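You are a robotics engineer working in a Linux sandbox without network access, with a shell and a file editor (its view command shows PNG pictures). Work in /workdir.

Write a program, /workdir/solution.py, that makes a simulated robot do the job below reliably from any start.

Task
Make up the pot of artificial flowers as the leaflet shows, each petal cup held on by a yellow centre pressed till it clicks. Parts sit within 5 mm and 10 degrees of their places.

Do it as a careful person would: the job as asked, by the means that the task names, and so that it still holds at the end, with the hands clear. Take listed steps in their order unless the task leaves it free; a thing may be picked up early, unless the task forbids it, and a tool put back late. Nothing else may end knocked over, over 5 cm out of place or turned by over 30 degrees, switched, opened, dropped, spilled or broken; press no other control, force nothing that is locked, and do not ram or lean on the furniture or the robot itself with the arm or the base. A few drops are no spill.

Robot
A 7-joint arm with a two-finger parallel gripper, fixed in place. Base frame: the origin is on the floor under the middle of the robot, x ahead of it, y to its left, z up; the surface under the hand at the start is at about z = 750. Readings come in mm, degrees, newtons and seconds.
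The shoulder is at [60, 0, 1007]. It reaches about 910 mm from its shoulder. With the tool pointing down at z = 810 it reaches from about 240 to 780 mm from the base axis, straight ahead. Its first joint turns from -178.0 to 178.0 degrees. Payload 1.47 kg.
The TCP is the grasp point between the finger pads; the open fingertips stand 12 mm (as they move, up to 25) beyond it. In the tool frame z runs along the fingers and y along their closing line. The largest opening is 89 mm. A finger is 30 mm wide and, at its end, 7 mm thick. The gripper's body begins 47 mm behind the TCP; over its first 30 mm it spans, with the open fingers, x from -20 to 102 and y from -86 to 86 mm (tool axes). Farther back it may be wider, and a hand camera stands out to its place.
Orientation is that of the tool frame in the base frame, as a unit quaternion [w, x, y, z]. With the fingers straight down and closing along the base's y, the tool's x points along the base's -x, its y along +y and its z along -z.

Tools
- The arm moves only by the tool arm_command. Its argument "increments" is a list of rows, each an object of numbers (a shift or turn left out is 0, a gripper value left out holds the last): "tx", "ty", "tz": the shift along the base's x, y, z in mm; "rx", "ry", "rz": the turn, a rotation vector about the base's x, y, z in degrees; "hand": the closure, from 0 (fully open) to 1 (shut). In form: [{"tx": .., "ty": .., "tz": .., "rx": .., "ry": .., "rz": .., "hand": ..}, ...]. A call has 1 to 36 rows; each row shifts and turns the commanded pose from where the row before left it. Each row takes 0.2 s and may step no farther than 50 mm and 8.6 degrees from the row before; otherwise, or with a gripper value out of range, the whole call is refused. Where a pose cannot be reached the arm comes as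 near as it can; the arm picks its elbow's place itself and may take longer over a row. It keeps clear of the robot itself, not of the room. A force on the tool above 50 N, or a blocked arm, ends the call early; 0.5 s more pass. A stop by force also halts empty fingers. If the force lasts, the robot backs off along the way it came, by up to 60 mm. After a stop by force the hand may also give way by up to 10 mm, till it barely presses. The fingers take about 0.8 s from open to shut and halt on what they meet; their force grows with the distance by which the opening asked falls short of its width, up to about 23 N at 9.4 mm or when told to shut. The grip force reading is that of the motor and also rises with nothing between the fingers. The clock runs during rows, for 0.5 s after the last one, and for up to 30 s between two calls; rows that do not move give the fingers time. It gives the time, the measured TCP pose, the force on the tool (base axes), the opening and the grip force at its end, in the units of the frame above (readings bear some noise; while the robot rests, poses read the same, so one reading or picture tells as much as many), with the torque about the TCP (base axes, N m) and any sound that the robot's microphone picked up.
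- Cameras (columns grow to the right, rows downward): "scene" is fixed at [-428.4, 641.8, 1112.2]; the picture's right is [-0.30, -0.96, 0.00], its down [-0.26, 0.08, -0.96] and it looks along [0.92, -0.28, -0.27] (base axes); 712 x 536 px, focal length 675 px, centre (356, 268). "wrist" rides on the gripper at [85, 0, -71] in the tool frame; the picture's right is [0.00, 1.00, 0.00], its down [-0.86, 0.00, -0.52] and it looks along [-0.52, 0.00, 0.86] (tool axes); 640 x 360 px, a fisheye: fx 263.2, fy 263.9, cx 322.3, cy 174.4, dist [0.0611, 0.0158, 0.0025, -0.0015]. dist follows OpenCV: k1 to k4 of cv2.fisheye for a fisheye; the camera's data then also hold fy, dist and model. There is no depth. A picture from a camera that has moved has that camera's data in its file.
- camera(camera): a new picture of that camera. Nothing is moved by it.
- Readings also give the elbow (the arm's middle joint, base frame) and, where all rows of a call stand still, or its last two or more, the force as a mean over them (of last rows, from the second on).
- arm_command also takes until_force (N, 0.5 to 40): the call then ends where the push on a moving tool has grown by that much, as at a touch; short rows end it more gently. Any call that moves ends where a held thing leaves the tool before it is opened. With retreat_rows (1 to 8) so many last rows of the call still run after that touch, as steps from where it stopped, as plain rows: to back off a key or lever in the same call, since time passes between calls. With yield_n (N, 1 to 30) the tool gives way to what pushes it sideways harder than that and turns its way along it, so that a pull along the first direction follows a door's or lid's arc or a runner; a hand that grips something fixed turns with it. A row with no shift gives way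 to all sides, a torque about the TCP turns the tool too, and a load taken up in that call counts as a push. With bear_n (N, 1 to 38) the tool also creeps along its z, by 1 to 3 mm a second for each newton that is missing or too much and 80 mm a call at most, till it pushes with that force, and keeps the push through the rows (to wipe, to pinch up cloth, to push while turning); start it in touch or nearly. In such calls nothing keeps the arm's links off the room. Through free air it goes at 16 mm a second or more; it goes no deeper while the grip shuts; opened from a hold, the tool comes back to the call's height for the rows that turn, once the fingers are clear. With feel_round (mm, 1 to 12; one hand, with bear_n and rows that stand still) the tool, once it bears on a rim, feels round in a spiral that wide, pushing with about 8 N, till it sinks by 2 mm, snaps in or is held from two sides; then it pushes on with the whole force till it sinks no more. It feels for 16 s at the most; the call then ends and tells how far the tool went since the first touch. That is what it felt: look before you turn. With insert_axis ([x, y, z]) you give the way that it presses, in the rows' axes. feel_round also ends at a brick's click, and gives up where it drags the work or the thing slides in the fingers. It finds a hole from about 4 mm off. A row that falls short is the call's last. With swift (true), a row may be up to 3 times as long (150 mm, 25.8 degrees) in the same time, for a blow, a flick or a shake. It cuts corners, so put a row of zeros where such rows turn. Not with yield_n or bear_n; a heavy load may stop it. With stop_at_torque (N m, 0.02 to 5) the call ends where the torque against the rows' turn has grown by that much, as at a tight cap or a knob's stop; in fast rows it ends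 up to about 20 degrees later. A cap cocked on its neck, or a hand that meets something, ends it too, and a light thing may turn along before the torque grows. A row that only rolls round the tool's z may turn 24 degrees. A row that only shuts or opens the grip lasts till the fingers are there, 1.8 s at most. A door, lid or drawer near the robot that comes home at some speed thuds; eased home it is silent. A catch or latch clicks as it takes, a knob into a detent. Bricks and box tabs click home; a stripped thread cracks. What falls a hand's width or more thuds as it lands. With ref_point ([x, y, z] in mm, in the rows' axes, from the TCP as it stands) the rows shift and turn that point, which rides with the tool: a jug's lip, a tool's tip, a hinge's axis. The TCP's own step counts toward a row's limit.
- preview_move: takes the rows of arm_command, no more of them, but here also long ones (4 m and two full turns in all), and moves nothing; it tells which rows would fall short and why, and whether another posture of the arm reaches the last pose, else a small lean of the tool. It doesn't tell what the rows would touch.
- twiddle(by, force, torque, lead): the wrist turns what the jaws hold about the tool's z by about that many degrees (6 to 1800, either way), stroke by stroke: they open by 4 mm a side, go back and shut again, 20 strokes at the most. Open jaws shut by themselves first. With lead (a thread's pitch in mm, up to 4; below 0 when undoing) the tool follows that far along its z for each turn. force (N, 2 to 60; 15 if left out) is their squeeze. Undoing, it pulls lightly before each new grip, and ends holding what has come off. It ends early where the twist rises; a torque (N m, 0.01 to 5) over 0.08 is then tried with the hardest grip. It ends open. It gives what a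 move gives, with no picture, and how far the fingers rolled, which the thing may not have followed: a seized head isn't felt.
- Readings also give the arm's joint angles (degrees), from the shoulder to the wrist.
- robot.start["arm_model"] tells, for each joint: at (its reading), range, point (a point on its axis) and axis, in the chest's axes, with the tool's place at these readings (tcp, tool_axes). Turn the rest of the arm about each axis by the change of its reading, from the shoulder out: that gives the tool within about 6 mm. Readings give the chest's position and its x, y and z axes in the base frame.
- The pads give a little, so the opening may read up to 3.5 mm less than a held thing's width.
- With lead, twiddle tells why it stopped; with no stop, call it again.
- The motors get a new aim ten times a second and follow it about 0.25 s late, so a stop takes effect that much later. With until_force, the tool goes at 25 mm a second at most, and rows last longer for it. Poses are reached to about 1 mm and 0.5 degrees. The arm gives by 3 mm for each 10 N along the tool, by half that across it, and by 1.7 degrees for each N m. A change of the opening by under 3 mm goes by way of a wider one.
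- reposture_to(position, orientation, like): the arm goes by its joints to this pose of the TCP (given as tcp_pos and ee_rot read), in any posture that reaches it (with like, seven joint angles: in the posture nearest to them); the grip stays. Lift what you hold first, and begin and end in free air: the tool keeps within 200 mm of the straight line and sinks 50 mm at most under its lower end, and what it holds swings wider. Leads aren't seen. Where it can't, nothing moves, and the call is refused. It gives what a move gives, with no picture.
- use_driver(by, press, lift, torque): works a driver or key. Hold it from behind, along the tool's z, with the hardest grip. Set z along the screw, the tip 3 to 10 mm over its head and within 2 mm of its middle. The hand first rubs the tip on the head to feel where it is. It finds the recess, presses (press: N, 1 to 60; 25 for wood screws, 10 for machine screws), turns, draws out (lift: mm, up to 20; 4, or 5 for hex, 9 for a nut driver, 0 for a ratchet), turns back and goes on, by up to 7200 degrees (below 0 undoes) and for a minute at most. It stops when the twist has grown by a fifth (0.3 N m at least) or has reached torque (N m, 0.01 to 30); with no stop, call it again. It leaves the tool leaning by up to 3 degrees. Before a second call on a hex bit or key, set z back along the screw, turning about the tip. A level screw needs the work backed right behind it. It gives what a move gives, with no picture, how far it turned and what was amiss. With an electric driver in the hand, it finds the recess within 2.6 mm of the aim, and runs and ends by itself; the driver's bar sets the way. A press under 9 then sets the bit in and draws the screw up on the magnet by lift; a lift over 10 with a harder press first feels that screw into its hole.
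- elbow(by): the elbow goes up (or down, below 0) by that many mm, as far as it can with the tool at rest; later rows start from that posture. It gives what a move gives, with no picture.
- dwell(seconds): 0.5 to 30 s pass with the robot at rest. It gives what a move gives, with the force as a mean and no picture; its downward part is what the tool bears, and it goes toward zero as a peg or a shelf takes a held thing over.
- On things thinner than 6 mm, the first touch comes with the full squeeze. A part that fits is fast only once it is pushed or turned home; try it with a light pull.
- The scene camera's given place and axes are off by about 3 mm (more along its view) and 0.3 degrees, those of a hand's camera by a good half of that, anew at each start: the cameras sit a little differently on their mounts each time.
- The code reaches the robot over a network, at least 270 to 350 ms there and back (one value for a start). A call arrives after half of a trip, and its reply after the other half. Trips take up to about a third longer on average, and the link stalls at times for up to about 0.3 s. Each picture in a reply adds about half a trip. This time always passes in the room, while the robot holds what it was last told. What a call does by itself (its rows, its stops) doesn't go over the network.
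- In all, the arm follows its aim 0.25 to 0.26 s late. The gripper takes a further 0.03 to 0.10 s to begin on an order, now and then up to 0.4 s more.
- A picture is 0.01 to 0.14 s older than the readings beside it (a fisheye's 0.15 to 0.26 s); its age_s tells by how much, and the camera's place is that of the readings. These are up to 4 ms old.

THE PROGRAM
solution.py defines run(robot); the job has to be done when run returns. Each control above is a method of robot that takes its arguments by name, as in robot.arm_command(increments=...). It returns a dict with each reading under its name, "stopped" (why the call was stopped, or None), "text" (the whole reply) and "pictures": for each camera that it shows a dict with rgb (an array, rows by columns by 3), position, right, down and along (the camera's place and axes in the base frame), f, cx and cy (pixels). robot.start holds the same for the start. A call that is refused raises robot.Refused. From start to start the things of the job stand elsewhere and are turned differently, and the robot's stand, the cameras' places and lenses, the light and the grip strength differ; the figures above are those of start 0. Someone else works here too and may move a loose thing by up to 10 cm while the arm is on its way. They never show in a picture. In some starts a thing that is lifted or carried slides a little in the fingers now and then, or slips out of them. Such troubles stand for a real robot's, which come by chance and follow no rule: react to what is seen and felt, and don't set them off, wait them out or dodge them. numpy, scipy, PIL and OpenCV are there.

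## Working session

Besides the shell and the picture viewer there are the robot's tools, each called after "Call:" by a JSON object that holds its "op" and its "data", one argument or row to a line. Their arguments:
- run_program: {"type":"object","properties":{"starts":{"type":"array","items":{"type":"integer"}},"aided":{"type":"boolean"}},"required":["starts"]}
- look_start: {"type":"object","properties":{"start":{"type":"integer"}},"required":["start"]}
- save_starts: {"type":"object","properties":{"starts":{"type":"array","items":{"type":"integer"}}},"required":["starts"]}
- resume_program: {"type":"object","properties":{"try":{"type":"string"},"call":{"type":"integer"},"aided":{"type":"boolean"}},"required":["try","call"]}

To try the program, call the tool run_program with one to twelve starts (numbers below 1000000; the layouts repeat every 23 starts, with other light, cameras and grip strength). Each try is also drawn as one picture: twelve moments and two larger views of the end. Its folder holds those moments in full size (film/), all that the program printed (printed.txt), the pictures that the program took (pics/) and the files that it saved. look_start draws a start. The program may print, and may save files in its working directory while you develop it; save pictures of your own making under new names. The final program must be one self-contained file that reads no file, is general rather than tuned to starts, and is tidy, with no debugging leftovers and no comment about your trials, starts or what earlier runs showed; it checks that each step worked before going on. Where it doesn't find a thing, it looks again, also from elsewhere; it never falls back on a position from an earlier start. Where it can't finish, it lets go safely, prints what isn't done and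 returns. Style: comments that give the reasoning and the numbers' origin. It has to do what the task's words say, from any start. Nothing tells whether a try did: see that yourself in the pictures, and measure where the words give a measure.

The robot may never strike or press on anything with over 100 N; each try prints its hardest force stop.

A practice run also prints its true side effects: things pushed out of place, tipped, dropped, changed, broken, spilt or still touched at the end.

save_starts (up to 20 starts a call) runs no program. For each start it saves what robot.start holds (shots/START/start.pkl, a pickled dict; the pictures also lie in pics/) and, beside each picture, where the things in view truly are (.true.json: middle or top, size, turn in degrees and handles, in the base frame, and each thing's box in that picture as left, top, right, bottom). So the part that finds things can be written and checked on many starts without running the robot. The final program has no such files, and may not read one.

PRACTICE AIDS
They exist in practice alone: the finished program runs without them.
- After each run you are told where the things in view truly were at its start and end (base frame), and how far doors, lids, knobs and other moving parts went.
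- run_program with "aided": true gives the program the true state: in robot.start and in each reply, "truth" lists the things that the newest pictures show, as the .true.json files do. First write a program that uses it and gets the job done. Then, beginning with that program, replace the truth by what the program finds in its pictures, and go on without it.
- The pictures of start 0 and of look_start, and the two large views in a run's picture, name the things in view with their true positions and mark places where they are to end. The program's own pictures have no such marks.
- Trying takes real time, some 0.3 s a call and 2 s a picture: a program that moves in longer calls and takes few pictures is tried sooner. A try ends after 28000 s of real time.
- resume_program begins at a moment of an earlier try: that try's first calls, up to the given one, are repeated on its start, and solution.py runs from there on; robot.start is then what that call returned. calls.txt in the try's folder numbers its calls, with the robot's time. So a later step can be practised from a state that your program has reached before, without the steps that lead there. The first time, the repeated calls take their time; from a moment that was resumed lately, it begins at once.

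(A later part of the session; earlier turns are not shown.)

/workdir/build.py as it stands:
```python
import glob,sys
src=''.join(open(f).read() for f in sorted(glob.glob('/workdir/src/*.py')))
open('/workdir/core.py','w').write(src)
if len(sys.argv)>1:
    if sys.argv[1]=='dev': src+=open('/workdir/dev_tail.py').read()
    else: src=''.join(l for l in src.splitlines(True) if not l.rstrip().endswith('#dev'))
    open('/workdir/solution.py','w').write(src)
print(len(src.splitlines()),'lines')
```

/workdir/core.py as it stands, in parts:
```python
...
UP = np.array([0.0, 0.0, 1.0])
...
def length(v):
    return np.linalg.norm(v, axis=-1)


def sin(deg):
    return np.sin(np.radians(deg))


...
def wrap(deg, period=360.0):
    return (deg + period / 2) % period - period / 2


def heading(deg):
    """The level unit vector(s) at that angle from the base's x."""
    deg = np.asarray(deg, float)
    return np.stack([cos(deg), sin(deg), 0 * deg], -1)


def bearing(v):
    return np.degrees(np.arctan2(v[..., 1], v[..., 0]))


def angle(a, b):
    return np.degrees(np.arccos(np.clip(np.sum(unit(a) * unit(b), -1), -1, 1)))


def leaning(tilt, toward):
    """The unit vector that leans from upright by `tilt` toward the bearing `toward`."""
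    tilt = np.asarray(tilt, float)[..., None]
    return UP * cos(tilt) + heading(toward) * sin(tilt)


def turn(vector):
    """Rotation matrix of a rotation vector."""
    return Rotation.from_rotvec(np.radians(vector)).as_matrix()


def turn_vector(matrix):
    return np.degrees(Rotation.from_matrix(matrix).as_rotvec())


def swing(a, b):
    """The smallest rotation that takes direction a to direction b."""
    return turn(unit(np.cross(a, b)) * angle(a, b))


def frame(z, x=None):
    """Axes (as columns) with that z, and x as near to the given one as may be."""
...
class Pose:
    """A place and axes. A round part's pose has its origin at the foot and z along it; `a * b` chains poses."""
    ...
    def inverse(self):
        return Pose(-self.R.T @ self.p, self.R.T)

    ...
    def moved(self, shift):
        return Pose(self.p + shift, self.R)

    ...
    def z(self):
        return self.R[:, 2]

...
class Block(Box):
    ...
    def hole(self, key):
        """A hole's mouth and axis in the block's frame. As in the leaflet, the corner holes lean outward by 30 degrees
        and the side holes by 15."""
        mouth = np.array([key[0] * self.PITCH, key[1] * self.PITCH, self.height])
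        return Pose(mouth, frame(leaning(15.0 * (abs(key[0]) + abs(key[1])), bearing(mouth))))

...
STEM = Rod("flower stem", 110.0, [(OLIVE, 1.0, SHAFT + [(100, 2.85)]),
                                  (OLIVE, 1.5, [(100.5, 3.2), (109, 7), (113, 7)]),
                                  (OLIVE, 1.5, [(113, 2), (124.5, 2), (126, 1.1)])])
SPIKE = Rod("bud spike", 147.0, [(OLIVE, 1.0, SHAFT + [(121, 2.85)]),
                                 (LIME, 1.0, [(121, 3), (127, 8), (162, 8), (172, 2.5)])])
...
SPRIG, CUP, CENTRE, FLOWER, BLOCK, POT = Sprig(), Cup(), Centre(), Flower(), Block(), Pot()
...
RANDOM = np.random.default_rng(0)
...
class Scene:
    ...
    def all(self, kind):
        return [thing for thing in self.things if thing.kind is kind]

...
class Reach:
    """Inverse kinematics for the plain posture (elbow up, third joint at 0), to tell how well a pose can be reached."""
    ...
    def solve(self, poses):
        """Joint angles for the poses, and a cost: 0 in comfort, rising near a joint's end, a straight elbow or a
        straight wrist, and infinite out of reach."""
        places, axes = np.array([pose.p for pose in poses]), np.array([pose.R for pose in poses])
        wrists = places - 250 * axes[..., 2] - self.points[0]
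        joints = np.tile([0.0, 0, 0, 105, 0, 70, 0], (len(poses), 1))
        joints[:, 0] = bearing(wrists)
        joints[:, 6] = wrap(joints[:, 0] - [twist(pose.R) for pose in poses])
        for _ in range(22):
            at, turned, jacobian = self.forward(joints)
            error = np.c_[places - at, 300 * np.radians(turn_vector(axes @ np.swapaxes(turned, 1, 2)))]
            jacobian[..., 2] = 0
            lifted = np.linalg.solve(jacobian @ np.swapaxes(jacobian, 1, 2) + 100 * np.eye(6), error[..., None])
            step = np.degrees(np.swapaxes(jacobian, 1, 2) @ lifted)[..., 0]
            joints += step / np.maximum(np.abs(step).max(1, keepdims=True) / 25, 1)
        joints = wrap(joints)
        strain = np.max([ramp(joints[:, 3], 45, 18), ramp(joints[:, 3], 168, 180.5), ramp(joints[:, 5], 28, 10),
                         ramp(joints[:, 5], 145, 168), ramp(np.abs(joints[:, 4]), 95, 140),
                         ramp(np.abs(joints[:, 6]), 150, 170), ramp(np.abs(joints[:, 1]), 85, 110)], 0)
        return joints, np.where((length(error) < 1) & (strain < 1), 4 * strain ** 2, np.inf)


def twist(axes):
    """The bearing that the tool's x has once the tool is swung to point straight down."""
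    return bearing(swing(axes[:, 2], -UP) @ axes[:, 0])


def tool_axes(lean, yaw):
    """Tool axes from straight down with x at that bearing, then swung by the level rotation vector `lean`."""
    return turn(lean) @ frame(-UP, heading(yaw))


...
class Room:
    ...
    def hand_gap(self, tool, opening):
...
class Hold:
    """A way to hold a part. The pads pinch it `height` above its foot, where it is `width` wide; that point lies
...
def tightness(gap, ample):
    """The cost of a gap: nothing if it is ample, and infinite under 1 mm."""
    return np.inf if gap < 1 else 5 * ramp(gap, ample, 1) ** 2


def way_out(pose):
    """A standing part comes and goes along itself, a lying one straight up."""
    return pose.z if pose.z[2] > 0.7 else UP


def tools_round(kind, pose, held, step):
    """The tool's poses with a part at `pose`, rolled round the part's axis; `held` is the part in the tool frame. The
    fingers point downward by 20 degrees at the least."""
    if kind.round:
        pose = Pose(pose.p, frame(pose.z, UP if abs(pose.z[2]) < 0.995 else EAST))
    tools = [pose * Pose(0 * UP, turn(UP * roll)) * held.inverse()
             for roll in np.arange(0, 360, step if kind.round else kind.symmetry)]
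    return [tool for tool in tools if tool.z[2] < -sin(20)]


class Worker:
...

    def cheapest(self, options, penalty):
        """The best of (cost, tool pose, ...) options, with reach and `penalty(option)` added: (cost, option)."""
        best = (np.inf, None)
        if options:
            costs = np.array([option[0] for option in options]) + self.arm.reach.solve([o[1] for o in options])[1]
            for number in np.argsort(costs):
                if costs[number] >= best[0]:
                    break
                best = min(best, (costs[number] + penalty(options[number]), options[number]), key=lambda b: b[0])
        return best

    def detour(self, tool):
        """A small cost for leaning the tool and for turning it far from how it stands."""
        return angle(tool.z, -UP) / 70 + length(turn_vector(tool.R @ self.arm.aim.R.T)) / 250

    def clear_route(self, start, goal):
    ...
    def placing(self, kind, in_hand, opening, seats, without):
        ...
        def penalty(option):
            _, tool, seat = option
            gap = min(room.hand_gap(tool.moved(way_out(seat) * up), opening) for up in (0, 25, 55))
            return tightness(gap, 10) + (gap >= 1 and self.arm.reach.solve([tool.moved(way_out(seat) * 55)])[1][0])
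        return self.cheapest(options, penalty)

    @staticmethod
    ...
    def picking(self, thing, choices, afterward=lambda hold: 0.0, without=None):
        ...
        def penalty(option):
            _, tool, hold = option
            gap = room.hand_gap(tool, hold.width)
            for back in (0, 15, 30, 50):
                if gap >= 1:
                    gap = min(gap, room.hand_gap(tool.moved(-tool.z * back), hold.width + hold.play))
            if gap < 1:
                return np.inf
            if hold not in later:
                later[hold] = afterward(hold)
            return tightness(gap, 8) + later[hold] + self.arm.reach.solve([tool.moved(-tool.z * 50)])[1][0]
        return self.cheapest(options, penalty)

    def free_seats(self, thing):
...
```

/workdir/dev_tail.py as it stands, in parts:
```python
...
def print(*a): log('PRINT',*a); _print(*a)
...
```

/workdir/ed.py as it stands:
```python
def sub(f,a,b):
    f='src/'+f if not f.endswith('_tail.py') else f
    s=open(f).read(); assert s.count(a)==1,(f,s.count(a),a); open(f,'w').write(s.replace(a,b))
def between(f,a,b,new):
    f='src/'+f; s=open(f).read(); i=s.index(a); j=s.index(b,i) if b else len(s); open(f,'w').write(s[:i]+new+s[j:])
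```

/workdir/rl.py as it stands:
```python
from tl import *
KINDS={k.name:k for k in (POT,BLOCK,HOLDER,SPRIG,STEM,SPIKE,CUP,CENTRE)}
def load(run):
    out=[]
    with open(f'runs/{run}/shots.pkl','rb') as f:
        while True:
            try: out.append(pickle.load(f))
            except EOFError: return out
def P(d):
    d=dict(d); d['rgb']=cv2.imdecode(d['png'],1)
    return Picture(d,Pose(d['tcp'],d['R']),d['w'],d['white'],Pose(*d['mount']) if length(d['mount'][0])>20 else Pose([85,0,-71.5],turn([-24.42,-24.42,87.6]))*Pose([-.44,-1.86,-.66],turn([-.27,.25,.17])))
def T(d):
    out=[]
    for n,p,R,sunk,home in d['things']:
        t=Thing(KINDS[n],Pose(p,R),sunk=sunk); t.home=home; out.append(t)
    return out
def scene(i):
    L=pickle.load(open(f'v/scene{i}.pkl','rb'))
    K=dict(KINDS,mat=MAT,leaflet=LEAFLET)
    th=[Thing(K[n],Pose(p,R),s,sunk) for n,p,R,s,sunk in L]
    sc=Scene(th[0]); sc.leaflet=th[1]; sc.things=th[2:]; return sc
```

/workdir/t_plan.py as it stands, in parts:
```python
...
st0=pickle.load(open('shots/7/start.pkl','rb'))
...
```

```bash
cd /workdir && python - <<'EOF'
from ed import *
between('g_worker.py','    def cheapest(','    def detour(','''    def cheapest(self, options, penalty, away=None):
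        """The best of (cost, tool pose, ...) options, with reach and `penalty(option)` added: (cost, option). The pose
        has to be in reach also when it is shifted by `away(option)`."""
        best, options = (np.inf, None), sorted(options, key=lambda option: option[0])
        while options and options[0][0] < best[0]:
            some, options = options[:60], options[60:]
            tools = [option[1] for option in some] + [option[1].moved(away(option)) for option in some if away]
            costs = [option[0] for option in some] + self.arm.reach.solve(tools)[1].reshape(-1, len(some)).max(0)
            for number in np.argsort(costs):
                if costs[number] >= best[0]:
                    break
                best = min(best, (costs[number] + penalty(some[number]), some[number]), key=lambda b: b[0])
        return best

''')
sub('g_worker.py','''            gap = min(room.hand_gap(tool.moved(way_out(seat) * up), opening) for up in (0, 25, 55))
            return tightness(gap, 10) + (gap >= 1 and self.arm.reach.solve([tool.moved(way_out(seat) * 55)])[1][0])
        return self.cheapest(options, penalty)
''','''            return tightness(min(room.hand_gap(tool.moved(way_out(seat) * up), opening) for up in (0, 25, 55)), 10)
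        return self.cheapest(options, penalty, lambda option: way_out(option[2]) * 55)
''')
sub('g_worker.py','''            return tightness(gap, 8) + later[hold] + self.arm.reach.solve([tool.moved(-tool.z * 50)])[1][0]
        return self.cheapest(options, penalty)
''','''            return tightness(gap, 8) + later[hold]
        return self.cheapest(options, penalty, lambda option: -option[1].z * 50)
''')
sub('g_worker.py','''        return angle(tool.z, -UP) / 70 + length(turn_vector(tool.R @ self.arm.aim.R.T)) / 250
''','''        cosines = np.clip([-tool.z[2], (np.sum(tool.R * self.arm.aim.R) - 1) / 2], -1, 1)
        return np.degrees(np.arccos(cosines)) @ [1 / 70, 1 / 250]
''')
sub('g_worker.py','''    tools = [pose * Pose(0 * UP, turn(UP * roll)) * held.inverse()
             for roll in np.arange(0, 360, step if kind.round else kind.symmetry)]
    return [tool for tool in tools if tool.z[2] < -sin(20)]
''','''    rolls, tool = pose.R @ turn(UP * np.arange(0, 360, step if kind.round else kind.symmetry)[:, None]), held.inverse()
    return [Pose(pose.p + axes @ tool.p, axes @ tool.R) for axes in rolls if axes[2] @ tool.z < -sin(20)]
''')
sub('f_arm.py','''        joints[:, 6] = wrap(joints[:, 0] - [twist(pose.R) for pose in poses])
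''','''        joints[:, 6] = wrap(joints[:, 0] - twist(axes))
''')
sub('f_arm.py','''    return bearing(swing(axes[:, 2], -UP) @ axes[:, 0])
''','''    return np.degrees(np.arctan2(axes[..., 1, 0] + axes[..., 0, 1], axes[..., 0, 0] - axes[..., 1, 1]))
''')
sub('f_arm.py','''            joints += step / np.maximum(np.abs(step).max(1, keepdims=True) / 25, 1)
''','''            joints += step / np.maximum(np.abs(step).max(1, keepdims=True) / 25, 1)
            if length(error).max() < 0.5:
                break
''')
EOF
python build.py; python - <<'EOF'
from core import *
for k in range(3):
    R=tool_axes(heading(RANDOM.uniform(0,360))*50,37+k); print(twist(R))
EOF
(timeout 570 python t_plan.py 0 1 2 3 4 5 6 7 8 9 10 11 > v/f1.txt 2>&1 &  timeout 570 python t_plan.py 12 13 14 15 16 17 18 19 20 21 22 > v/f2.txt 2>&1; wait); cat v/f1.txt v/f2.txt
```

```text
1781 lines
37.00000000000259
38.00000000000549
38.99999999999533
0 cpu 38 robot 1477 |blo 0.4 |spr 1.2 |spr 1.3 |spr 2.1 (95, 65, 7) |spr 5.2 (95, 65, 0) |ste 0.4 REPOSTURE |ste 0.5 |ste 1.3 (110, 15, 0) |ste 1.2 (110, 15, 0) |cup 3.4 (17, -10, 0) |cup 0.7 |cup 0.8 |cup 6.0 (17, -20, 0) |cen inf SHIFT0.1/16 ->t0 inf SHIFT0.1/16 ->t0 inf SHIFT0.1/16 ->t0 !!flower centre: the flower centre cannot be grasped where it is |cen inf SHIFT0.1/16 ->t0 inf SHIFT0.1/16 ->t0 inf SHIFT0.1/16 ->t0 !!flower centre: the flower centre cannot be grasped where it is |cen inf SHIFT0.1/16 ->t0 inf SHIFT0.1/16 ->t0 inf SHIFT0.1/16 ->t0 !!flower centre: the flower centre cannot be grasped where it is |cen inf SHIFT0.1/16 ->t0 inf SHIFT0.1/16 ->t0 inf SHIFT0.1/16 ->t0 !!flower centre: the flower centre cannot be grasped where it is |cen inf SHIFT0.1/16 ->t0 inf SHIFT0.1/16 ->t0 inf SHIFT0.1/16 ->t0 !!flower centre: the flower centre cannot be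 grasped where it is |cen inf SHIFT0.1/16 ->t0 inf SHIFT0.1/16 ->t0 inf SHIFT0.1/16 ->t0 !!flower centre: the flower centre cannot be grasped where it is |cen inf SHIFT0.1/16 ->t0 inf SHIFT0.1/16 ->t0 inf SHIFT0.1/16 ->t0 !!flower centre: the flower centre cannot be grasped where it is |cen 0.7 |cen 0.7 |cen 0.7 |spi 0.0
1 cpu 23 robot 805 |blo 0.1 |spr 1.6 |spr 4.0 (95, 65, 7) |spr inf SHIFT1.9/16 (30, 77, 0) ->t78 1.1 |spr inf SHIFT6.6/16 (30, -55, 9) ->t78 1.4 |ste 0.4 |ste 0.4 |ste 0.4 |ste 0.4 |cup 0.8 |cup 0.7 |cup 0.7 |cup 2.4 (17, -10, 0) |cen 0.8 |cen 0.7 |cen 0.7 |cen 0.7 |spi 0.0
2 cpu 18 robot 733 |blo 0.1 |spr 1.8 REPOSTURE |spr 1.5 (95, 45, 0) |spr 4.3 (95, 65, 7) REPOSTURE |spr inf SHIFT5.2/16 (95, 95, -9) REPOSTURE ->t78 1.1 |ste 0.4 |ste 0.4 |ste 0.4 |ste 0.4 |cup 0.9 |cup 0.7 |cup 2.8 (17, -10, 0) |cup !!petal cup: none |cup !!petal cup: none |cup !!petal cup: none |cup !!petal cup: none |cup !!petal cup: none |cup !!petal cup: none |cup !!petal cup: none |cen 0.9 |cen 0.7 |cen 0.7 |spi 0.0
3 cpu 16 robot 843 |blo 0.0 |spr 1.1 |spr 1.5 (95, 55, 7) |spr 3.0 (95, 55, 0) |spr inf SHIFT1.6/16 (30, -77, 0) ->t78 1.3 |ste 0.4 |ste 0.4 |ste 0.4 |ste 0.4 |cup 0.8 |cup 0.7 |cup 0.7 |cup 9.6 SHIFT1.5/7 (17, 15, 0) ->t0 0.7 |cen 0.8 |cen 0.7 |cen 0.7 |cen 0.9 |spi 0.0
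4 cpu 45 robot 1530 |blo 0.2 |spr 1.7 (95, 55, 0) |spr 1.6 (95, 55, 7) |spr inf SHIFT2.5/16 (95, 77, 0) REPOSTURE ->t78 1.1 |spr inf SHIFT3.4/16 (30, 77, 0) ->t78 1.2 |ste 0.4 REPOSTURE |ste 0.4 |ste 0.4 |ste 1.1 (110, 15, 0) |cup 3.2 (17, -10, 0) |cup 0.7 |cup 0.7 |cup 2.3 (17, -10, 0) |cen inf SHIFT0.7/16 (18, 15, 0) ->t0 inf SHIFT0.1/16 ->t0 inf SHIFT0.1/16 ->t0 !!flower centre: the flower centre cannot be grasped where it is |cen inf SHIFT0.1/16 ->t0 inf SHIFT0.1/16 ->t0 inf SHIFT0.1/16 ->t0 !!flower centre: the flower centre cannot be grasped where it is |cen inf SHIFT0.1/16 ->t0 inf SHIFT0.1/16 ->t0 inf SHIFT0.1/16 ->t0 !!flower centre: the flower centre cannot be grasped where it is |cen inf SHIFT0.1/16 ->t0 inf SHIFT0.1/16 ->t0 inf SHIFT0.1/16 ->t0 !!flower centre: the flower centre cannot be grasped where it is |cen inf SHIFT0.1/16 ->t0 inf SHIFT0.1/16 ->t0 inf SHIFT0.1/16 ->t0 !!flower centre: the flower centre cannot be grasped where it is |cen inf SHIFT0.1/16 ->t0 inf SHIFT0.1/16 ->t0 inf SHIFT0.1/16 ->t0 !!flower centre: the flower centre cannot be grasped where it is |cen inf SHIFT0.1/16 ->t0 inf SHIFT0.1/16 ->t0 inf SHIFT0.1/16 ->t0 !!flower centre: the flower centre cannot be grasped where it is |cen 0.7 |cen 0.7 |cen 0.7 |spi 0.1
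5 cpu 44 robot 1460 |blo 0.1 |spr 1.1 |spr 2.2 |spr inf SHIFT5.0/16 (30, 100, 0) ->t78 1.2 |spr inf SHIFT4.7/16 (30, 77, -9) ->t78 1.2 |ste 1.4 (110, -15, 0) |ste 0.4 |ste 0.7 |ste 1.2 (110, 15, 0) |cup 4.3 (17, -20, 0) |cup 0.7 |cup 1.6 |cup inf SHIFT1.3/7 (17, 15, 0) ->t0 0.7 |cen inf SHIFT0.1/16 ->t0 inf SHIFT0.1/16 ->t0 inf SHIFT0.1/16 ->t0 !!flower centre: the flower centre cannot be grasped where it is |cen inf SHIFT0.1/16 ->t0 inf SHIFT0.1/16 ->t0 inf SHIFT0.1/16 ->t0 !!flower centre: the flower centre cannot be grasped where it is |cen REPOSTURE REPOSTURE !!flower centre: there is no clear way there |cen inf SHIFT0.1/16 ->t0 inf SHIFT0.1/16 ->t0 inf SHIFT1.0/16 (18, 15, 0) ->t0 !!flower centre: the flower centre cannot be grasped where it is |cen inf SHIFT0.1/16 ->t0 inf SHIFT0.1/16 ->t0 inf SHIFT0.1/16 ->t0 !!flower centre: the flower centre cannot be grasped where it is |cen inf SHIFT0.1/16 ->t0 inf SHIFT0.1/16 ->t0 inf SHIFT0.1/16 ->t0 !!flower centre: the flower centre cannot be grasped where it is |cen inf SHIFT0.1/16 ->t0 inf SHIFT0.1/16 ->t0 inf SHIFT0.1/16 ->t0 !!flower centre: the flower centre cannot be grasped where it is |cen 0.7 |cen 0.7 |cen 0.7 |spi 0.0
6 cpu 30 robot 1480 |blo 0.3 |spr 1.0 |spr 1.7 |spr 3.3 |spr 6.3 (95, 65, 0) |ste 0.4 |ste 0.4 |ste 0.4 |ste 0.4 |cup 3.1 (17, -10, 0) |cup 0.7 |cup 2.8 (17, -10, 0) |cup 3.7 (17, -10, 0) |cen inf SHIFT0.1/16 ->t0 inf SHIFT0.1/16 ->t0 inf SHIFT0.1/16 ->t0 !!flower centre: the flower centre cannot be grasped where it is |cen inf SHIFT0.1/16 ->t0 inf SHIFT0.1/16 ->t0 inf SHIFT0.1/16 ->t0 !!flower centre: the flower centre cannot be grasped where it is |cen inf SHIFT0.1/16 ->t0 inf SHIFT0.1/16 ->t0 inf SHIFT0.1/16 ->t0 !!flower centre: the flower centre cannot be grasped where it is |cen inf SHIFT0.1/16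 ->t0 inf SHIFT0.1/16 ->t0 inf SHIFT0.1/16 ->t0 !!flower centre: the flower centre cannot be grasped where it is |cen inf SHIFT0.1/16 ->t0 inf SHIFT0.1/16 ->t0 inf SHIFT0.1/16 ->t0 !!flower centre: the flower centre cannot be grasped where it is |cen inf SHIFT0.1/16 ->t0 inf SHIFT0.1/16 ->t0 inf SHIFT0.1/16 ->t0 !!flower centre: the flower centre cannot be grasped where it is |cen inf SHIFT0.1/16 ->t0 inf SHIFT0.1/16 ->t0 inf SHIFT0.1/16 ->t0 !!flower centre: the flower centre cannot be grasped where it is |cen 0.7 |cen 0.7 |cen 0.7 |spi 0.1
7 cpu 32 robot 903 |blo 0.2 |spr 1.2 |spr inf SHIFT1.4/16 (95, -77, 0) ->t78 1.2 |spr inf SHIFT3.0/16 (30, 77, 0) ->t78 1.2 |spr inf SHIFT5.7/16 (12, -77, 0) ->t78 1.3 |ste 0.4 |ste 0.4 |ste 0.4 |ste 0.4 |cup 0.7 |cup 0.7 |cup 2.7 |cup REPOSTURE inf SHIFT1.6/7 (17, 15, 0) REPOSTURE ->t0 0.9 |cen 0.7 |cen 0.7 |cen 0.7 |cen 0.9 |spi 0.0
8 cpu 30 robot 1011 |blo 0.1 |spr 3.2 (95, 55, 7) |spr 3.4 (95, 45, 0) |spr inf SHIFT2.9/16 (95, 95, -9) ->t78 1.1 |spr inf SHIFT2.8/16 (30, 77, -9) ->t78 1.1 |ste 0.4 |ste 0.4 |ste 0.4 |ste 1.1 (110, 15, 0) |cup 0.9 |cup 0.7 |cup 0.8 |cup 2.5 (17, -10, 0) |cen 1.8 |cen 0.7 |cen 0.7 |cen inf SHIFT9.0/16 (12, 90, 10) ->t90 REPOSTURE REPOSTURE !!flower centre: there is no clear way there |cen REPOSTURE REPOSTURE !!flower centre: there is no clear way there |cen REPOSTURE REPOSTURE !!flower centre: there is no clear way there |cen REPOSTURE REPOSTURE !!flower centre: there is no clear way there |cen REPOSTURE REPOSTURE !!flower centre: there is no clear way there |cen REPOSTURE REPOSTURE !!flower centre: there is no clear way there |cen REPOSTURE REPOSTURE !!flower centre: there is no clear way there |spi 0.1
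9 cpu 89 robot 1499 |blo 0.3 |spr 1.0 |spr 1.6 |spr inf SHIFT2.2/16 (30, 77, 0) ->t78 1.1 |spr inf SHIFTinf/16 !!leaf sprig: the leaf sprig cannot be grasped where it is |spr inf SHIFTinf/16 !!leaf sprig: the leaf sprig cannot be grasped where it is |spr inf SHIFTinf/16 !!leaf sprig: the leaf sprig cannot be grasped where it is |spr inf SHIFTinf/16 !!leaf sprig: the leaf sprig cannot be grasped where it is |spr inf SHIFTinf/16 !!leaf sprig: the leaf sprig cannot be grasped where it is |spr inf SHIFTinf/16 !!leaf sprig: the leaf sprig cannot be grasped where it is |spr inf SHIFTinf/16 !!leaf sprig: the leaf sprig cannot be grasped where it is |ste 0.4 |ste 0.4 |ste 0.4 |ste 0.5 |cup 2.2 |cup 0.9 |cup 0.7 |cup 2.0 |cen inf SHIFT0.1/16 ->t0 inf SHIFT0.1/16 ->t0 inf SHIFT0.1/16 ->t0 !!flower centre: the flower centre cannot be grasped where it is |cen inf SHIFT0.1/16 ->t0 inf SHIFT0.1/16 ->t0 inf SHIFT0.2/16 ->t0 !!flower centre: the flower centre cannot be grasped where it is |cen inf SHIFT0.1/16 ->t0 inf SHIFT0.1/16 ->t0 inf SHIFT0.1/16 ->t0 !!flower centre: the flower centre cannot be grasped where it is |cen inf SHIFT0.1/16 ->t0 inf SHIFT0.1/16 ->t0 inf SHIFT0.1/16 ->t0 !!flower centre: the flower centre cannot be grasped where it is |cen inf SHIFT0.1/16 ->t0 inf SHIFT0.2/16 ->t0 inf SHIFT0.1/16 ->t0 !!flower centre: the flower centre cannot be grasped where it is |cen inf SHIFT0.1/16 ->t0 inf SHIFT0.1/16 ->t0 inf SHIFT0.2/16 ->t0 !!flower centre: the flower centre cannot be grasped where it is |cen inf SHIFT0.1/16 ->t0 inf SHIFT0.1/16 ->t0 inf SHIFT0.1/16 ->t0 !!flower centre: the flower centre cannot be grasped where it is |cen 0.8 |cen 0.7 |cen 0.7 |spi 0.0
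10 cpu 65 robot 2213 |blo 0.2 |spr 1.2 |spr 1.0 |spr 0.9 |spr inf SHIFT2.6/16 (30, 77, -9) ->t78 1.1 |ste 1.1 (110, 15, 0) |ste 1.1 (110, 15, 0) |ste 1.1 (110, 15, 0) |ste 1.6 (110, -15, 0) |cup 3.5 (17, -20, 0) |cup 3.1 (17, -10, 0) |cup 0.7 |cup inf SHIFT1.5/7 (17, 15, 0) ->t0 0.7 |cen inf SHIFT0.1/16 ->t0 inf SHIFT0.1/16 ->t0 inf SHIFT0.1/16 ->t0 !!flower centre: the flower centre cannot be grasped where it is |cen inf SHIFT0.1/16 ->t0 inf SHIFT0.1/16 ->t0 inf SHIFT0.1/16 ->t0 !!flower centre: the flower centre cannot be grasped where it is |cen inf SHIFT0.1/16 ->t0 inf SHIFT0.1/16 ->t0 inf SHIFT0.1/16 ->t0 !!flower centre: the flower centre cannot be grasped where it is |cen inf SHIFT0.1/16 ->t0 inf SHIFT0.1/16 ->t0 inf SHIFT0.1/16 ->t0 !!flower centre: the flower centre cannot be grasped where it is |cen inf SHIFT0.1/16 ->t0 inf SHIFT0.1/16 ->t0 inf SHIFT0.1/16 ->t0 !!flower centre: the flower centre cannot be grasped where it is |cen inf SHIFT0.1/16 ->t0 inf SHIFT0.1/16 ->t0 inf SHIFT0.1/16 ->t0 !!flower centre: the flower centre cannot be grasped where it is |cen inf SHIFT0.1/16 ->t0 inf SHIFT0.1/16 ->t0 inf SHIFT0.1/16 ->t0 !!flower centre: the flower centre cannot be grasped where it is |cen inf SHIFT0.1/16 ->t0 inf SHIFT0.1/16 ->t0 inf SHIFT0.1/16 ->t0 !!flower centre: the flower centre cannot be grasped where it is |cen inf SHIFT0.1/16 ->t0 inf SHIFT0.1/16 ->t0 inf SHIFT0.1/16 ->t0 !!flower centre: the flower centre cannot be grasped where it is |cen inf SHIFT0.1/16 ->t0 inf SHIFT0.1/16 ->t0 inf SHIFT0.1/16 ->t0 !!flower centre: the flower centre cannot be grasped where it is |cen inf SHIFT0.1/16 ->t0 inf SHIFT0.1/16 ->t0 inf SHIFT0.1/16 ->t0 !!flower centre: the flower centre cannot be grasped where it is |cen inf SHIFT0.1/16 ->t0 inf SHIFT0.1/16 ->t0 inf SHIFT0.1/16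 ->t0 !!flower centre: the flower centre cannot be grasped where it is |cen inf SHIFT0.1/16 ->t0 inf SHIFT0.1/16 ->t0 inf SHIFT0.1/16 ->t0 !!flower centre: the flower centre cannot be grasped where it is |cen inf SHIFT0.1/16 ->t0 inf SHIFT0.1/16 ->t0 inf SHIFT0.1/16 ->t0 !!flower centre: the flower centre cannot be grasped where it is |cen 0.7 |cen 0.7 |spi 0.0 REPOSTURE REPOSTURE !!bud spike: there is no clear way there |spi !!bud spike: there is no free spot for the bud spike |spi !!bud spike: there is no free spot for the bud spike |spi !!bud spike: there is no free spot for the bud spike |spi !!bud spike: there is no free spot for the bud spike |spi !!bud spike: there is no free spot for the bud spike |spi !!bud spike: there is no free spot for the bud spike
11 cpu 53 robot 2197 |blo 0.2 |spr 1.1 |spr 1.0 |spr 3.1 (95, 65, 7) |spr inf SHIFT12.4/16 (95, 60, -9) ->t78 1.3 |ste 0.5 |ste 0.4 |ste 0.4 |ste 0.4 |cup 2.8 (17, -10, 0) |cup 1.0 |cup 1.5 |cup 3.7 (17, -20, 0) REPOSTURE |cen inf SHIFT0.1/16 ->t0 inf SHIFT0.1/16 ->t0 inf SHIFT0.1/16 ->t0 !!flower centre: the flower centre cannot be grasped where it is |cen inf SHIFT0.1/16 ->t0 inf SHIFT0.1/16 ->t0 inf SHIFT0.1/16 ->t0 !!flower centre: the flower centre cannot be grasped where it is |cen inf SHIFT0.1/16 ->t0 inf SHIFT0.1/16 ->t0 inf SHIFT0.1/16 ->t0 !!flower centre: the flower centre cannot be grasped where it is |cen inf SHIFT0.1/16 ->t0 inf SHIFT0.1/16 ->t0 inf SHIFT0.1/16 ->t0 !!flower centre: the flower centre cannot be grasped where it is |cen inf SHIFT0.1/16 ->t0 inf SHIFT0.1/16 ->t0 inf SHIFT0.1/16 ->t0 !!flower centre: the flower centre cannot be grasped where it is |cen inf SHIFT0.1/16 ->t0 inf SHIFT0.1/16 ->t0 inf SHIFT0.1/16 ->t0 !!flower centre: the flower centre cannot be grasped where it is |cen inf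 SHIFT0.1/16 ->t0 inf SHIFT0.1/16 ->t0 inf SHIFT0.1/16 ->t0 !!flower centre: the flower centre cannot be grasped where it is |cen 0.7 |cen 0.7 |cen inf SHIFT0.1/16 ->t0 inf SHIFT0.1/16 ->t0 inf SHIFT0.1/16 ->t0 !!flower centre: the flower centre cannot be grasped where it is |cen inf SHIFT0.1/16 ->t0 inf SHIFT0.1/16 ->t0 inf SHIFT0.1/16 ->t0 !!flower centre: the flower centre cannot be grasped where it is |cen inf SHIFT0.1/16 ->t0 inf SHIFT0.1/16 ->t0 inf SHIFT0.1/16 ->t0 !!flower centre: the flower centre cannot be grasped where it is |cen inf SHIFT0.1/16 ->t0 inf SHIFT0.1/16 ->t0 inf SHIFT0.1/16 ->t0 !!flower centre: the flower centre cannot be grasped where it is |cen inf SHIFT0.1/16 ->t0 inf SHIFT0.1/16 ->t0 inf SHIFT0.1/16 ->t0 !!flower centre: the flower centre cannot be grasped where it is |cen inf SHIFT0.1/16 ->t0 inf SHIFT0.1/16 ->t0 inf SHIFT0.1/16 ->t0 !!flower centre: the flower centre cannot be grasped where it is |cen inf SHIFT0.1/16 ->t0 inf SHIFT0.1/16 ->t0 inf SHIFT0.1/16 ->t0 !!flower centre: the flower centre cannot be grasped where it is |spi 0.1
12 cpu 41 robot 1502 |blo 0.2 |spr 1.8 |spr 2.3 |spr 4.7 (95, 45, 0) REPOSTURE |spr inf SHIFT1.3/16 (30, 77, 0) ->t78 1.4 |ste 0.4 |ste 0.4 |ste 0.4 |ste 0.7 |cup 3.5 (17, -10, 0) |cup 0.7 |cup 0.7 |cup 2.7 (17, -10, 0) |cen inf SHIFT0.1/16 ->t0 inf SHIFT0.1/16 ->t0 inf SHIFT0.1/16 ->t0 !!flower centre: the flower centre cannot be grasped where it is |cen inf SHIFT0.1/16 ->t0 inf SHIFT0.1/16 ->t0 inf SHIFT0.1/16 ->t0 !!flower centre: the flower centre cannot be grasped where it is |cen inf SHIFT0.1/16 ->t0 inf SHIFT0.1/16 ->t0 inf SHIFT0.1/16 ->t0 !!flower centre: the flower centre cannot be grasped where it is |cen inf SHIFT0.1/16 ->t0 inf SHIFT0.1/16 ->t0 inf SHIFT0.1/16 ->t0 !!flower centre: the flower centre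 cannot be grasped where it is |cen inf SHIFT0.1/16 ->t0 inf SHIFT0.1/16 ->t0 inf SHIFT0.1/16 ->t0 !!flower centre: the flower centre cannot be grasped where it is |cen inf SHIFT0.1/16 ->t0 inf SHIFT0.1/16 ->t0 inf SHIFT0.1/16 ->t0 !!flower centre: the flower centre cannot be grasped where it is |cen inf SHIFT0.1/16 ->t0 inf SHIFT0.1/16 ->t0 inf SHIFT0.1/16 ->t0 !!flower centre: the flower centre cannot be grasped where it is |cen 0.7 |cen 0.7 |cen 0.7 |spi 0.0
13 cpu 49 robot 1564 |blo 0.0 |spr 2.7 (95, 55, 7) |spr 2.6 (95, 65, 7) |spr inf SHIFT1.7/16 (30, -77, 0) ->t78 1.2 |spr inf SHIFT4.4/16 (30, -100, 0) ->t78 1.2 |ste 1.4 (110, 15, 0) REPOSTURE |ste 1.1 (110, 15, 0) |ste 1.2 (110, 15, 0) |ste 1.4 (110, 15, 0) |cup 4.1 (17, -20, 0) |cup 0.7 |cup 0.8 |cup 3.6 (17, -10, 0) |cen inf SHIFT0.1/16 ->t0 inf SHIFT0.1/16 ->t0 inf SHIFT0.1/16 ->t0 !!flower centre: the flower centre cannot be grasped where it is |cen inf SHIFT0.1/16 ->t0 inf SHIFT0.1/16 ->t0 inf SHIFT0.1/16 ->t0 !!flower centre: the flower centre cannot be grasped where it is |cen inf SHIFT0.1/16 ->t0 inf SHIFT0.1/16 ->t0 inf SHIFT0.1/16 ->t0 !!flower centre: the flower centre cannot be grasped where it is |cen inf SHIFT0.1/16 ->t0 inf SHIFT0.1/16 ->t0 inf SHIFT0.1/16 ->t0 !!flower centre: the flower centre cannot be grasped where it is |cen inf SHIFT0.1/16 ->t0 inf SHIFT0.1/16 ->t0 inf SHIFT0.1/16 ->t0 !!flower centre: the flower centre cannot be grasped where it is |cen inf SHIFT0.1/16 ->t0 inf SHIFT0.1/16 ->t0 inf SHIFT0.1/16 ->t0 !!flower centre: the flower centre cannot be grasped where it is |cen inf SHIFT0.1/16 ->t0 inf SHIFT0.1/16 ->t0 inf SHIFT0.1/16 ->t0 !!flower centre: the flower centre cannot be grasped where it is |cen 0.7 |cen 0.7 |cen 0.7 |spi 0.1
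14 cpu 10 robot 777 |blo 0.5 (28, 0, 10) |spr 1.3 |spr 1.2 |spr 2.6 (95, 55, 7) |spr 2.8 (95, 45, 0) |ste 0.4 |ste 0.4 |ste 0.4 |ste 0.4 |cup 0.7 |cup 0.7 |cup 0.9 |cup 2.9 |cen 0.7 |cen 0.7 |cen 0.7 |cen 1.5 |spi 0.0
15 cpu 17 robot 772 |blo 0.8 |spr 2.7 |spr 3.3 (95, 55, 7) |spr 1.1 |spr inf SHIFT2.7/16 (95, -77, 9) ->t78 1.2 |ste 0.4 |ste 0.4 |ste 0.4 |ste 0.5 |cup 0.9 |cup 0.7 |cup 2.6 (17, -10, 0) |cup 3.5 (17, -20, 0) |cen 0.9 |cen 0.7 |cen 0.7 |cen 0.9 |spi 0.0
16 cpu 39 robot 1473 |blo 0.2 |spr 1.3 |spr 2.0 (95, 55, 7) |spr 2.6 |spr inf SHIFT1.3/16 (95, -77, 0) ->t78 1.1 |ste 1.4 (110, -15, 0) |ste 0.4 |ste 1.4 (110, 15, 0) |ste 1.4 (110, -15, 0) |cup 4.2 (17, -20, 0) |cup 0.7 |cup 0.7 |cup 1.1 |cen inf SHIFT0.1/16 ->t0 inf SHIFT0.1/16 ->t0 inf SHIFT0.1/16 ->t0 !!flower centre: the flower centre cannot be grasped where it is |cen inf SHIFT0.1/16 ->t0 inf SHIFT0.1/16 ->t0 inf SHIFT0.1/16 ->t0 !!flower centre: the flower centre cannot be grasped where it is |cen inf SHIFT0.1/16 ->t0 inf SHIFT0.1/16 ->t0 inf SHIFT0.1/16 ->t0 !!flower centre: the flower centre cannot be grasped where it is |cen inf SHIFT0.1/16 ->t0 inf SHIFT0.1/16 ->t0 inf SHIFT0.1/16 ->t0 !!flower centre: the flower centre cannot be grasped where it is |cen inf SHIFT0.1/16 ->t0 inf SHIFT0.1/16 ->t0 inf SHIFT0.1/16 ->t0 !!flower centre: the flower centre cannot be grasped where it is |cen inf SHIFT0.1/16 ->t0 inf SHIFT0.1/16 ->t0 inf SHIFT0.1/16 ->t0 !!flower centre: the flower centre cannot be grasped where it is |cen inf SHIFT0.1/16 ->t0 inf SHIFT0.1/16 ->t0 inf SHIFT0.1/16 ->t0 !!flower centre: the flower centre cannot be grasped where it is |cen 0.7 |cen 0.7 |cen 0.7 |spi 0.0
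17 cpu 44 robot 1357 |blo 0.2 |spr 2.2 |spr 2.3 (95, 65, 7) |spr 2.5 (95, 55, 7) |spr inf SHIFT4.1/16 (30, 77, 0) REPOSTURE ->t78 1.2 |ste 0.4 |ste 0.4 REPOSTURE REPOSTURE !!flower stem: there is no clear way there |ste !!flower stem: there is no free spot for the flower stem |ste !!flower stem: there is no free spot for the flower stem |ste !!flower stem: there is no free spot for the flower stem |ste !!flower stem: there is no free spot for the flower stem |ste !!flower stem: there is no free spot for the flower stem |ste !!flower stem: there is no free spot for the flower stem |ste 0.4 |ste 0.4 |cup 2.9 (17, -10, 0) |cup 0.7 |cup 0.7 |cen inf SHIFT0.1/16 ->t0 inf SHIFT0.1/16 ->t0 inf SHIFT0.1/16 ->t0 !!flower centre: the flower centre cannot be grasped where it is |cen inf SHIFT0.1/16 ->t0 inf SHIFT0.1/16 ->t0 inf SHIFT0.1/16 ->t0 !!flower centre: the flower centre cannot be grasped where it is |cen inf SHIFT0.1/16 ->t0 inf SHIFT0.1/16 ->t0 inf SHIFT0.1/16 ->t0 !!flower centre: the flower centre cannot be grasped where it is |cen inf SHIFT0.1/16 ->t0 inf SHIFT0.1/16 ->t0 inf SHIFT0.1/16 ->t0 !!flower centre: the flower centre cannot be grasped where it is |cen inf SHIFT0.1/16 ->t0 inf SHIFT0.1/16 ->t0 inf SHIFT0.1/16 ->t0 !!flower centre: the flower centre cannot be grasped where it is |cen inf SHIFT0.1/16 ->t0 inf SHIFT0.1/16 ->t0 inf SHIFT0.1/16 ->t0 !!flower centre: the flower centre cannot be grasped where it is |cen inf SHIFT0.1/16 ->t0 inf SHIFT0.1/16 ->t0 inf SHIFT0.1/16 ->t0 !!flower centre: the flower centre cannot be grasped where it is |cen 0.7 |cen 0.7 |spi 0.0
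18 cpu 37 robot 1478 |blo 0.1 |spr 1.2 |spr 2.0 |spr 3.8 (95, 45, 0) REPOSTURE |spr 6.6 (95, 65, 7) |ste 1.4 (110, -15, 0) |ste 1.3 (110, 15, 0) |ste 1.1 (110, 15, 0) |ste 1.4 (110, 15, 0) |cup 4.3 (17, -20, 0) |cup 0.7 |cup 0.7 |cup 0.8 |cen inf SHIFT0.1/16 ->t0 inf SHIFT0.1/16 ->t0 inf SHIFT0.1/16 ->t0 !!flower centre: the flower centre cannot be grasped where it is |cen inf SHIFT0.1/16 ->t0 inf SHIFT0.1/16 ->t0 inf SHIFT0.1/16 ->t0 !!flower centre: the flower centre cannot be grasped where it is |cen inf SHIFT0.1/16 ->t0 inf SHIFT0.1/16 ->t0 inf SHIFT0.1/16 ->t0 !!flower centre: the flower centre cannot be grasped where it is |cen inf SHIFT0.1/16 ->t0 inf SHIFT0.1/16 ->t0 inf SHIFT0.1/16 ->t0 !!flower centre: the flower centre cannot be grasped where it is |cen inf SHIFT0.1/16 ->t0 inf SHIFT0.1/16 ->t0 inf SHIFT0.1/16 ->t0 !!flower centre: the flower centre cannot be grasped where it is |cen inf SHIFT0.1/16 ->t0 inf SHIFT0.1/16 ->t0 inf SHIFT0.1/16 ->t0 !!flower centre: the flower centre cannot be grasped where it is |cen inf SHIFT0.1/16 ->t0 inf SHIFT0.1/16 ->t0 inf SHIFT0.1/16 ->t0 !!flower centre: the flower centre cannot be grasped where it is |cen 0.7 |cen 0.7 |cen 0.7 |spi 0.0
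19 cpu 44 robot 1526 |blo 0.2 |spr 1.0 |spr 2.7 (95, 55, 7) |spr inf SHIFT1.5/16 (30, 77, 0) ->t78 1.1 |spr inf SHIFT1.6/16 (30, -77, 0) ->t78 1.2 |ste 0.4 |ste 0.4 |ste 1.3 |ste 1.2 (110, 15, 0) |cup 3.1 (17, -10, 0) |cup 0.7 |cup 0.8 |cup 2.4 (17, -10, 0) REPOSTURE |cen inf SHIFT0.1/16 ->t0 inf SHIFT0.1/16 ->t0 inf SHIFT0.1/16 ->t0 !!flower centre: the flower centre cannot be grasped where it is |cen inf SHIFT0.1/16 ->t0 inf SHIFT0.1/16 ->t0 inf SHIFT0.1/16 ->t0 !!flower centre: the flower centre cannot be grasped where it is |cen inf SHIFT0.2/16 ->t0 inf SHIFT0.1/16 ->t0 inf SHIFT0.1/16 ->t0 !!flower centre: the flower centre cannot be grasped where it is |cen inf SHIFT0.1/16 ->t0 inf SHIFT0.2/16 ->t0 inf SHIFT0.1/16 ->t0 !!flower centre: the flower centre cannot be grasped where it is |cen inf SHIFT0.1/16 ->t0 inf SHIFT0.1/16 ->t0 inf SHIFT0.2/16 ->t0 !!flower centre: the flower centre cannot be grasped where it is |cen inf SHIFT0.1/16 ->t0 inf SHIFT0.1/16 ->t0 inf SHIFT0.1/16 ->t0 !!flower centre: the flower centre cannot be grasped where it is |cen inf SHIFT0.2/16 ->t0 inf SHIFT0.1/16 ->t0 inf SHIFT0.1/16 ->t0 !!flower centre: the flower centre cannot be grasped where it is |cen 0.7 |cen 0.7 |cen 0.7 |spi 0.1
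20 cpu 46 robot 1566 |blo 0.1 |spr 1.5 (95, 55, 7) |spr 1.5 (95, 55, 7) |spr 2.5 (95, 55, 0) |spr inf SHIFT7.6/16 (30, -77, 0) ->t78 1.2 |ste 0.4 REPOSTURE |ste 0.4 |ste 0.5 |ste 1.2 (110, 15, 0) |cup 3.1 (17, -10, 0) |cup 0.7 |cup 0.7 |cup 5.6 (17, -20, 0) REPOSTURE |cen inf SHIFT0.1/16 ->t0 inf SHIFT0.1/16 ->t0 inf SHIFT0.1/16 ->t0 !!flower centre: the flower centre cannot be grasped where it is |cen inf SHIFT0.1/16 ->t0 inf SHIFT0.1/16 ->t0 inf SHIFT0.1/16 ->t0 !!flower centre: the flower centre cannot be grasped where it is |cen inf SHIFT0.1/16 ->t0 inf SHIFT0.1/16 ->t0 inf SHIFT0.1/16 ->t0 !!flower centre: the flower centre cannot be grasped where it is |cen inf SHIFT0.1/16 ->t0 inf SHIFT0.1/16 ->t0 inf SHIFT0.1/16 ->t0 !!flower centre: the flower centre cannot be grasped where it is |cen inf SHIFT0.1/16 ->t0 inf SHIFT0.1/16 ->t0 inf SHIFT0.1/16 ->t0 !!flower centre: the flower centre cannot be grasped where it is |cen inf SHIFT0.1/16 ->t0 inf SHIFT0.1/16 ->t0 inf SHIFT0.1/16 ->t0 !!flower centre: the flower centre cannot be grasped where it is |cen inf SHIFT0.1/16 ->t0 inf SHIFT0.1/16 ->t0 inf SHIFT0.1/16 ->t0 !!flower centre: the flower centre cannot be grasped where it is |cen 0.7 |cen 0.7 |cen 0.7 |spi 0.1
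21 cpu 18 robot 783 |blo 0.2 |spr 1.2 |spr 1.6 (95, 55, 7) |spr 2.7 (95, 65, 0) |spr inf SHIFT8.5/16 (12, 100, 0) ->t78 1.4 |ste 0.4 |ste 0.4 |ste 0.4 |ste 2.9 (110, 40, -12) |cup 0.8 |cup 0.7 |cup 0.7 |cup 0.7 |cen 0.8 |cen 0.7 |cen 0.7 |cen 0.7 |spi 0.0
22 cpu 32 robot 910 |blo 0.0 |spr 3.7 (95, 65, 0) |spr 7.8 (95, 55, 0) |spr inf SHIFT2.3/16 (30, 77, 0) ->t78 2.1 (95, 45, 0) |spr 1.7 |ste 0.4 |ste 0.4 |ste 0.4 |ste 0.4 |cup 0.7 |cup 0.7 |cup 0.7 |cup inf SHIFT3.3/7 (17, 15, 0) ->t0 0.9 |cen 0.7 |cen 0.7 |cen 0.9 |cen inf SHIFT10.5/16 (12, 90, 10) ->t90 REPOSTURE REPOSTURE !!flower centre: there is no clear way there |cen REPOSTURE REPOSTURE !!flower centre: there is no clear way there |cen REPOSTURE REPOSTURE !!flower centre: there is no clear way there |cen REPOSTURE REPOSTURE !!flower centre: there is no clear way there |cen REPOSTURE REPOSTURE !!flower centre: there is no clear way there |cen REPOSTURE REPOSTURE !!flower centre: there is no clear way there |cen REPOSTURE REPOSTURE !!flower centre: there is no clear way there |spi 0.1
```

```bash
cd /workdir && python - <<'EOF'
from t_plan import *
R=Reach(st0); m=st0['arm_model']; print(np.round(m['point']).tolist(),m['range'],np.round(m['tcp']),m['at'])
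for i in range(23):
    sc=scene(i); pot=sc.all(POT)[0]; blk=pot.pose*Pose(UP*44)
    hs=[blk*BLOCK.hole(k) for k in Block.SIDES]; h=max(hs,key=lambda h:length(h.p[:2]))
    z=leaning(19,bearing(h.z)); out=[]
    for sl,ac in ((0,0),(-10,-8),(-20,-8)):
        hold=Hold(20,12.3,sl,ac,3,14,0); o=[]
        for up in (0,25,55):
            seat=Pose(h.p+z*(117-28+up),frame(z)); ts=tools_round(CENTRE,seat,hold.pose,30.)
            j,c=R.solve(ts); k=np.argmin(np.where(np.isfinite(c),c,50-j[:,3]/10)); o.append('%3d'%j[k,3] if np.isfinite(c[k]) else '  -')
        out.append(' '.join(o))
    print(i,'pot r %d'%length(pot.pose.p[:2]),'off %3d'%wrap(bearing(z)-bearing(h.p)),' | '.join(out),' stems r',[int(length(t.pose.p[:2])) for t in sc.all(STEM)+sc.all(SPIKE)])
EOF
```

```text
[[60.0, 0.0, 0.0], [60.0, 0.0, 0.0], [18.0, 201.0, 209.0], [62.0, 185.0, 233.0], [359.0, 17.0, 319.0], [359.0, 17.0, 319.0], [420.0, -28.0, 222.0]] [[-175.0, 175.0], [-116.0, 118.0], [-175.0, 175.0], [-3.0, 181.0], [-175.0, 175.0], [-95.0, 178.0], [-175.0, 175.0]] [420. -28.  72.] [-78.32, -44.42, 49.35, 118.62, 32.13, 93.33, 143.53]
0 pot r 582 off  -5  33   -   - |  49  49  37 |  60  50  60  stems r [711, 728, 700, 747, 685]
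1 pot r 487 off  28  94  89  82 |  87  82  74 |  79  73  65  stems r [554, 584, 565, 607, 553]
2 pot r 499 off   1  86  80  72 |  74  67  57 |  58  48  55  stems r [594, 611, 583, 632, 586]
3 pot r 541 off  20  74  67  56 |  62  53  52 |  45  60  47  stems r [623, 643, 609, 666, 592]
4 pot r 600 off  31  24   -   - |  49  49  36 |  62  53  61  stems r [689, 700, 685, 712, 707]
5 pot r 607 off   0   -   -   - |  49  31   - |  50  60  48  stems r [700, 716, 691, 734, 689]
6 pot r 558 off   0  54  41   - |  53  55  51 |  52  66  56  stems r [654, 671, 643, 689, 639]
7 pot r 519 off -11  80  74  64 |  70  62  50 |  56  45  57  stems r [647, 673, 626, 701, 570]
8 pot r 535 off  -4  62  53  33 |  47  49  49 |  56  45  60  stems r [657, 673, 695, 720, 619]
9 pot r 559 off   7  55  43   - |  57  45  54 |  59  49  62  stems r [636, 631, 648, 660, 658]
10 pot r 639 off -29   -   -   - |  33   -   - |  61  53  49  stems r [733, 755, 718, 779, 672]
11 pot r 607 off -40  49  34   - |  57  48  47 |  66  58  46  stems r [656, 646, 671, 690, 644]
12 pot r 595 off -26  40   -   - |  56  46  45 |  69  62  51  stems r [650, 665, 684, 706, 629]
13 pot r 601 off  -8   -   -   - |  48  28   - |  64  56  56  stems r [718, 740, 702, 766, 658]
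14 pot r 570 off -24  63  54  35 |  55  57  56 |  69  62  50  stems r [595, 608, 588, 625, 611]
15 pot r 463 off   1  96  91  84 |  91  85  72 |  85  79  57  stems r [560, 579, 548, 601, 550]
16 pot r 607 off   9   -   -   - |  45   -   - |  53  61  48  stems r [727, 712, 702, 745, 697]
17 pot r 613 off -42  48  31   - |  56  45  45 |  63  56  66  stems r [662, 645, 636, 679, 639]
18 pot r 609 off  -5   -   -   - |  45   -   - |  63  55  54  stems r [719, 739, 705, 761, 675]
19 pot r 560 off -11  49  31   - |  56  57  51 |  63  54  64  stems r [686, 710, 667, 736, 612]
20 pot r 563 off  -9  48  27   - |  56  57  50 |  64  55  64  stems r [684, 709, 667, 735, 616]
21 pot r 586 off  38  64  56  41 |  56  45  46 |  69  62  51  stems r [595, 610, 626, 587, 610]
22 pot r 551 off   6  67  58  44 |  49  49  49 |  50  65  54  stems r [592, 605, 587, 620, 617]
```

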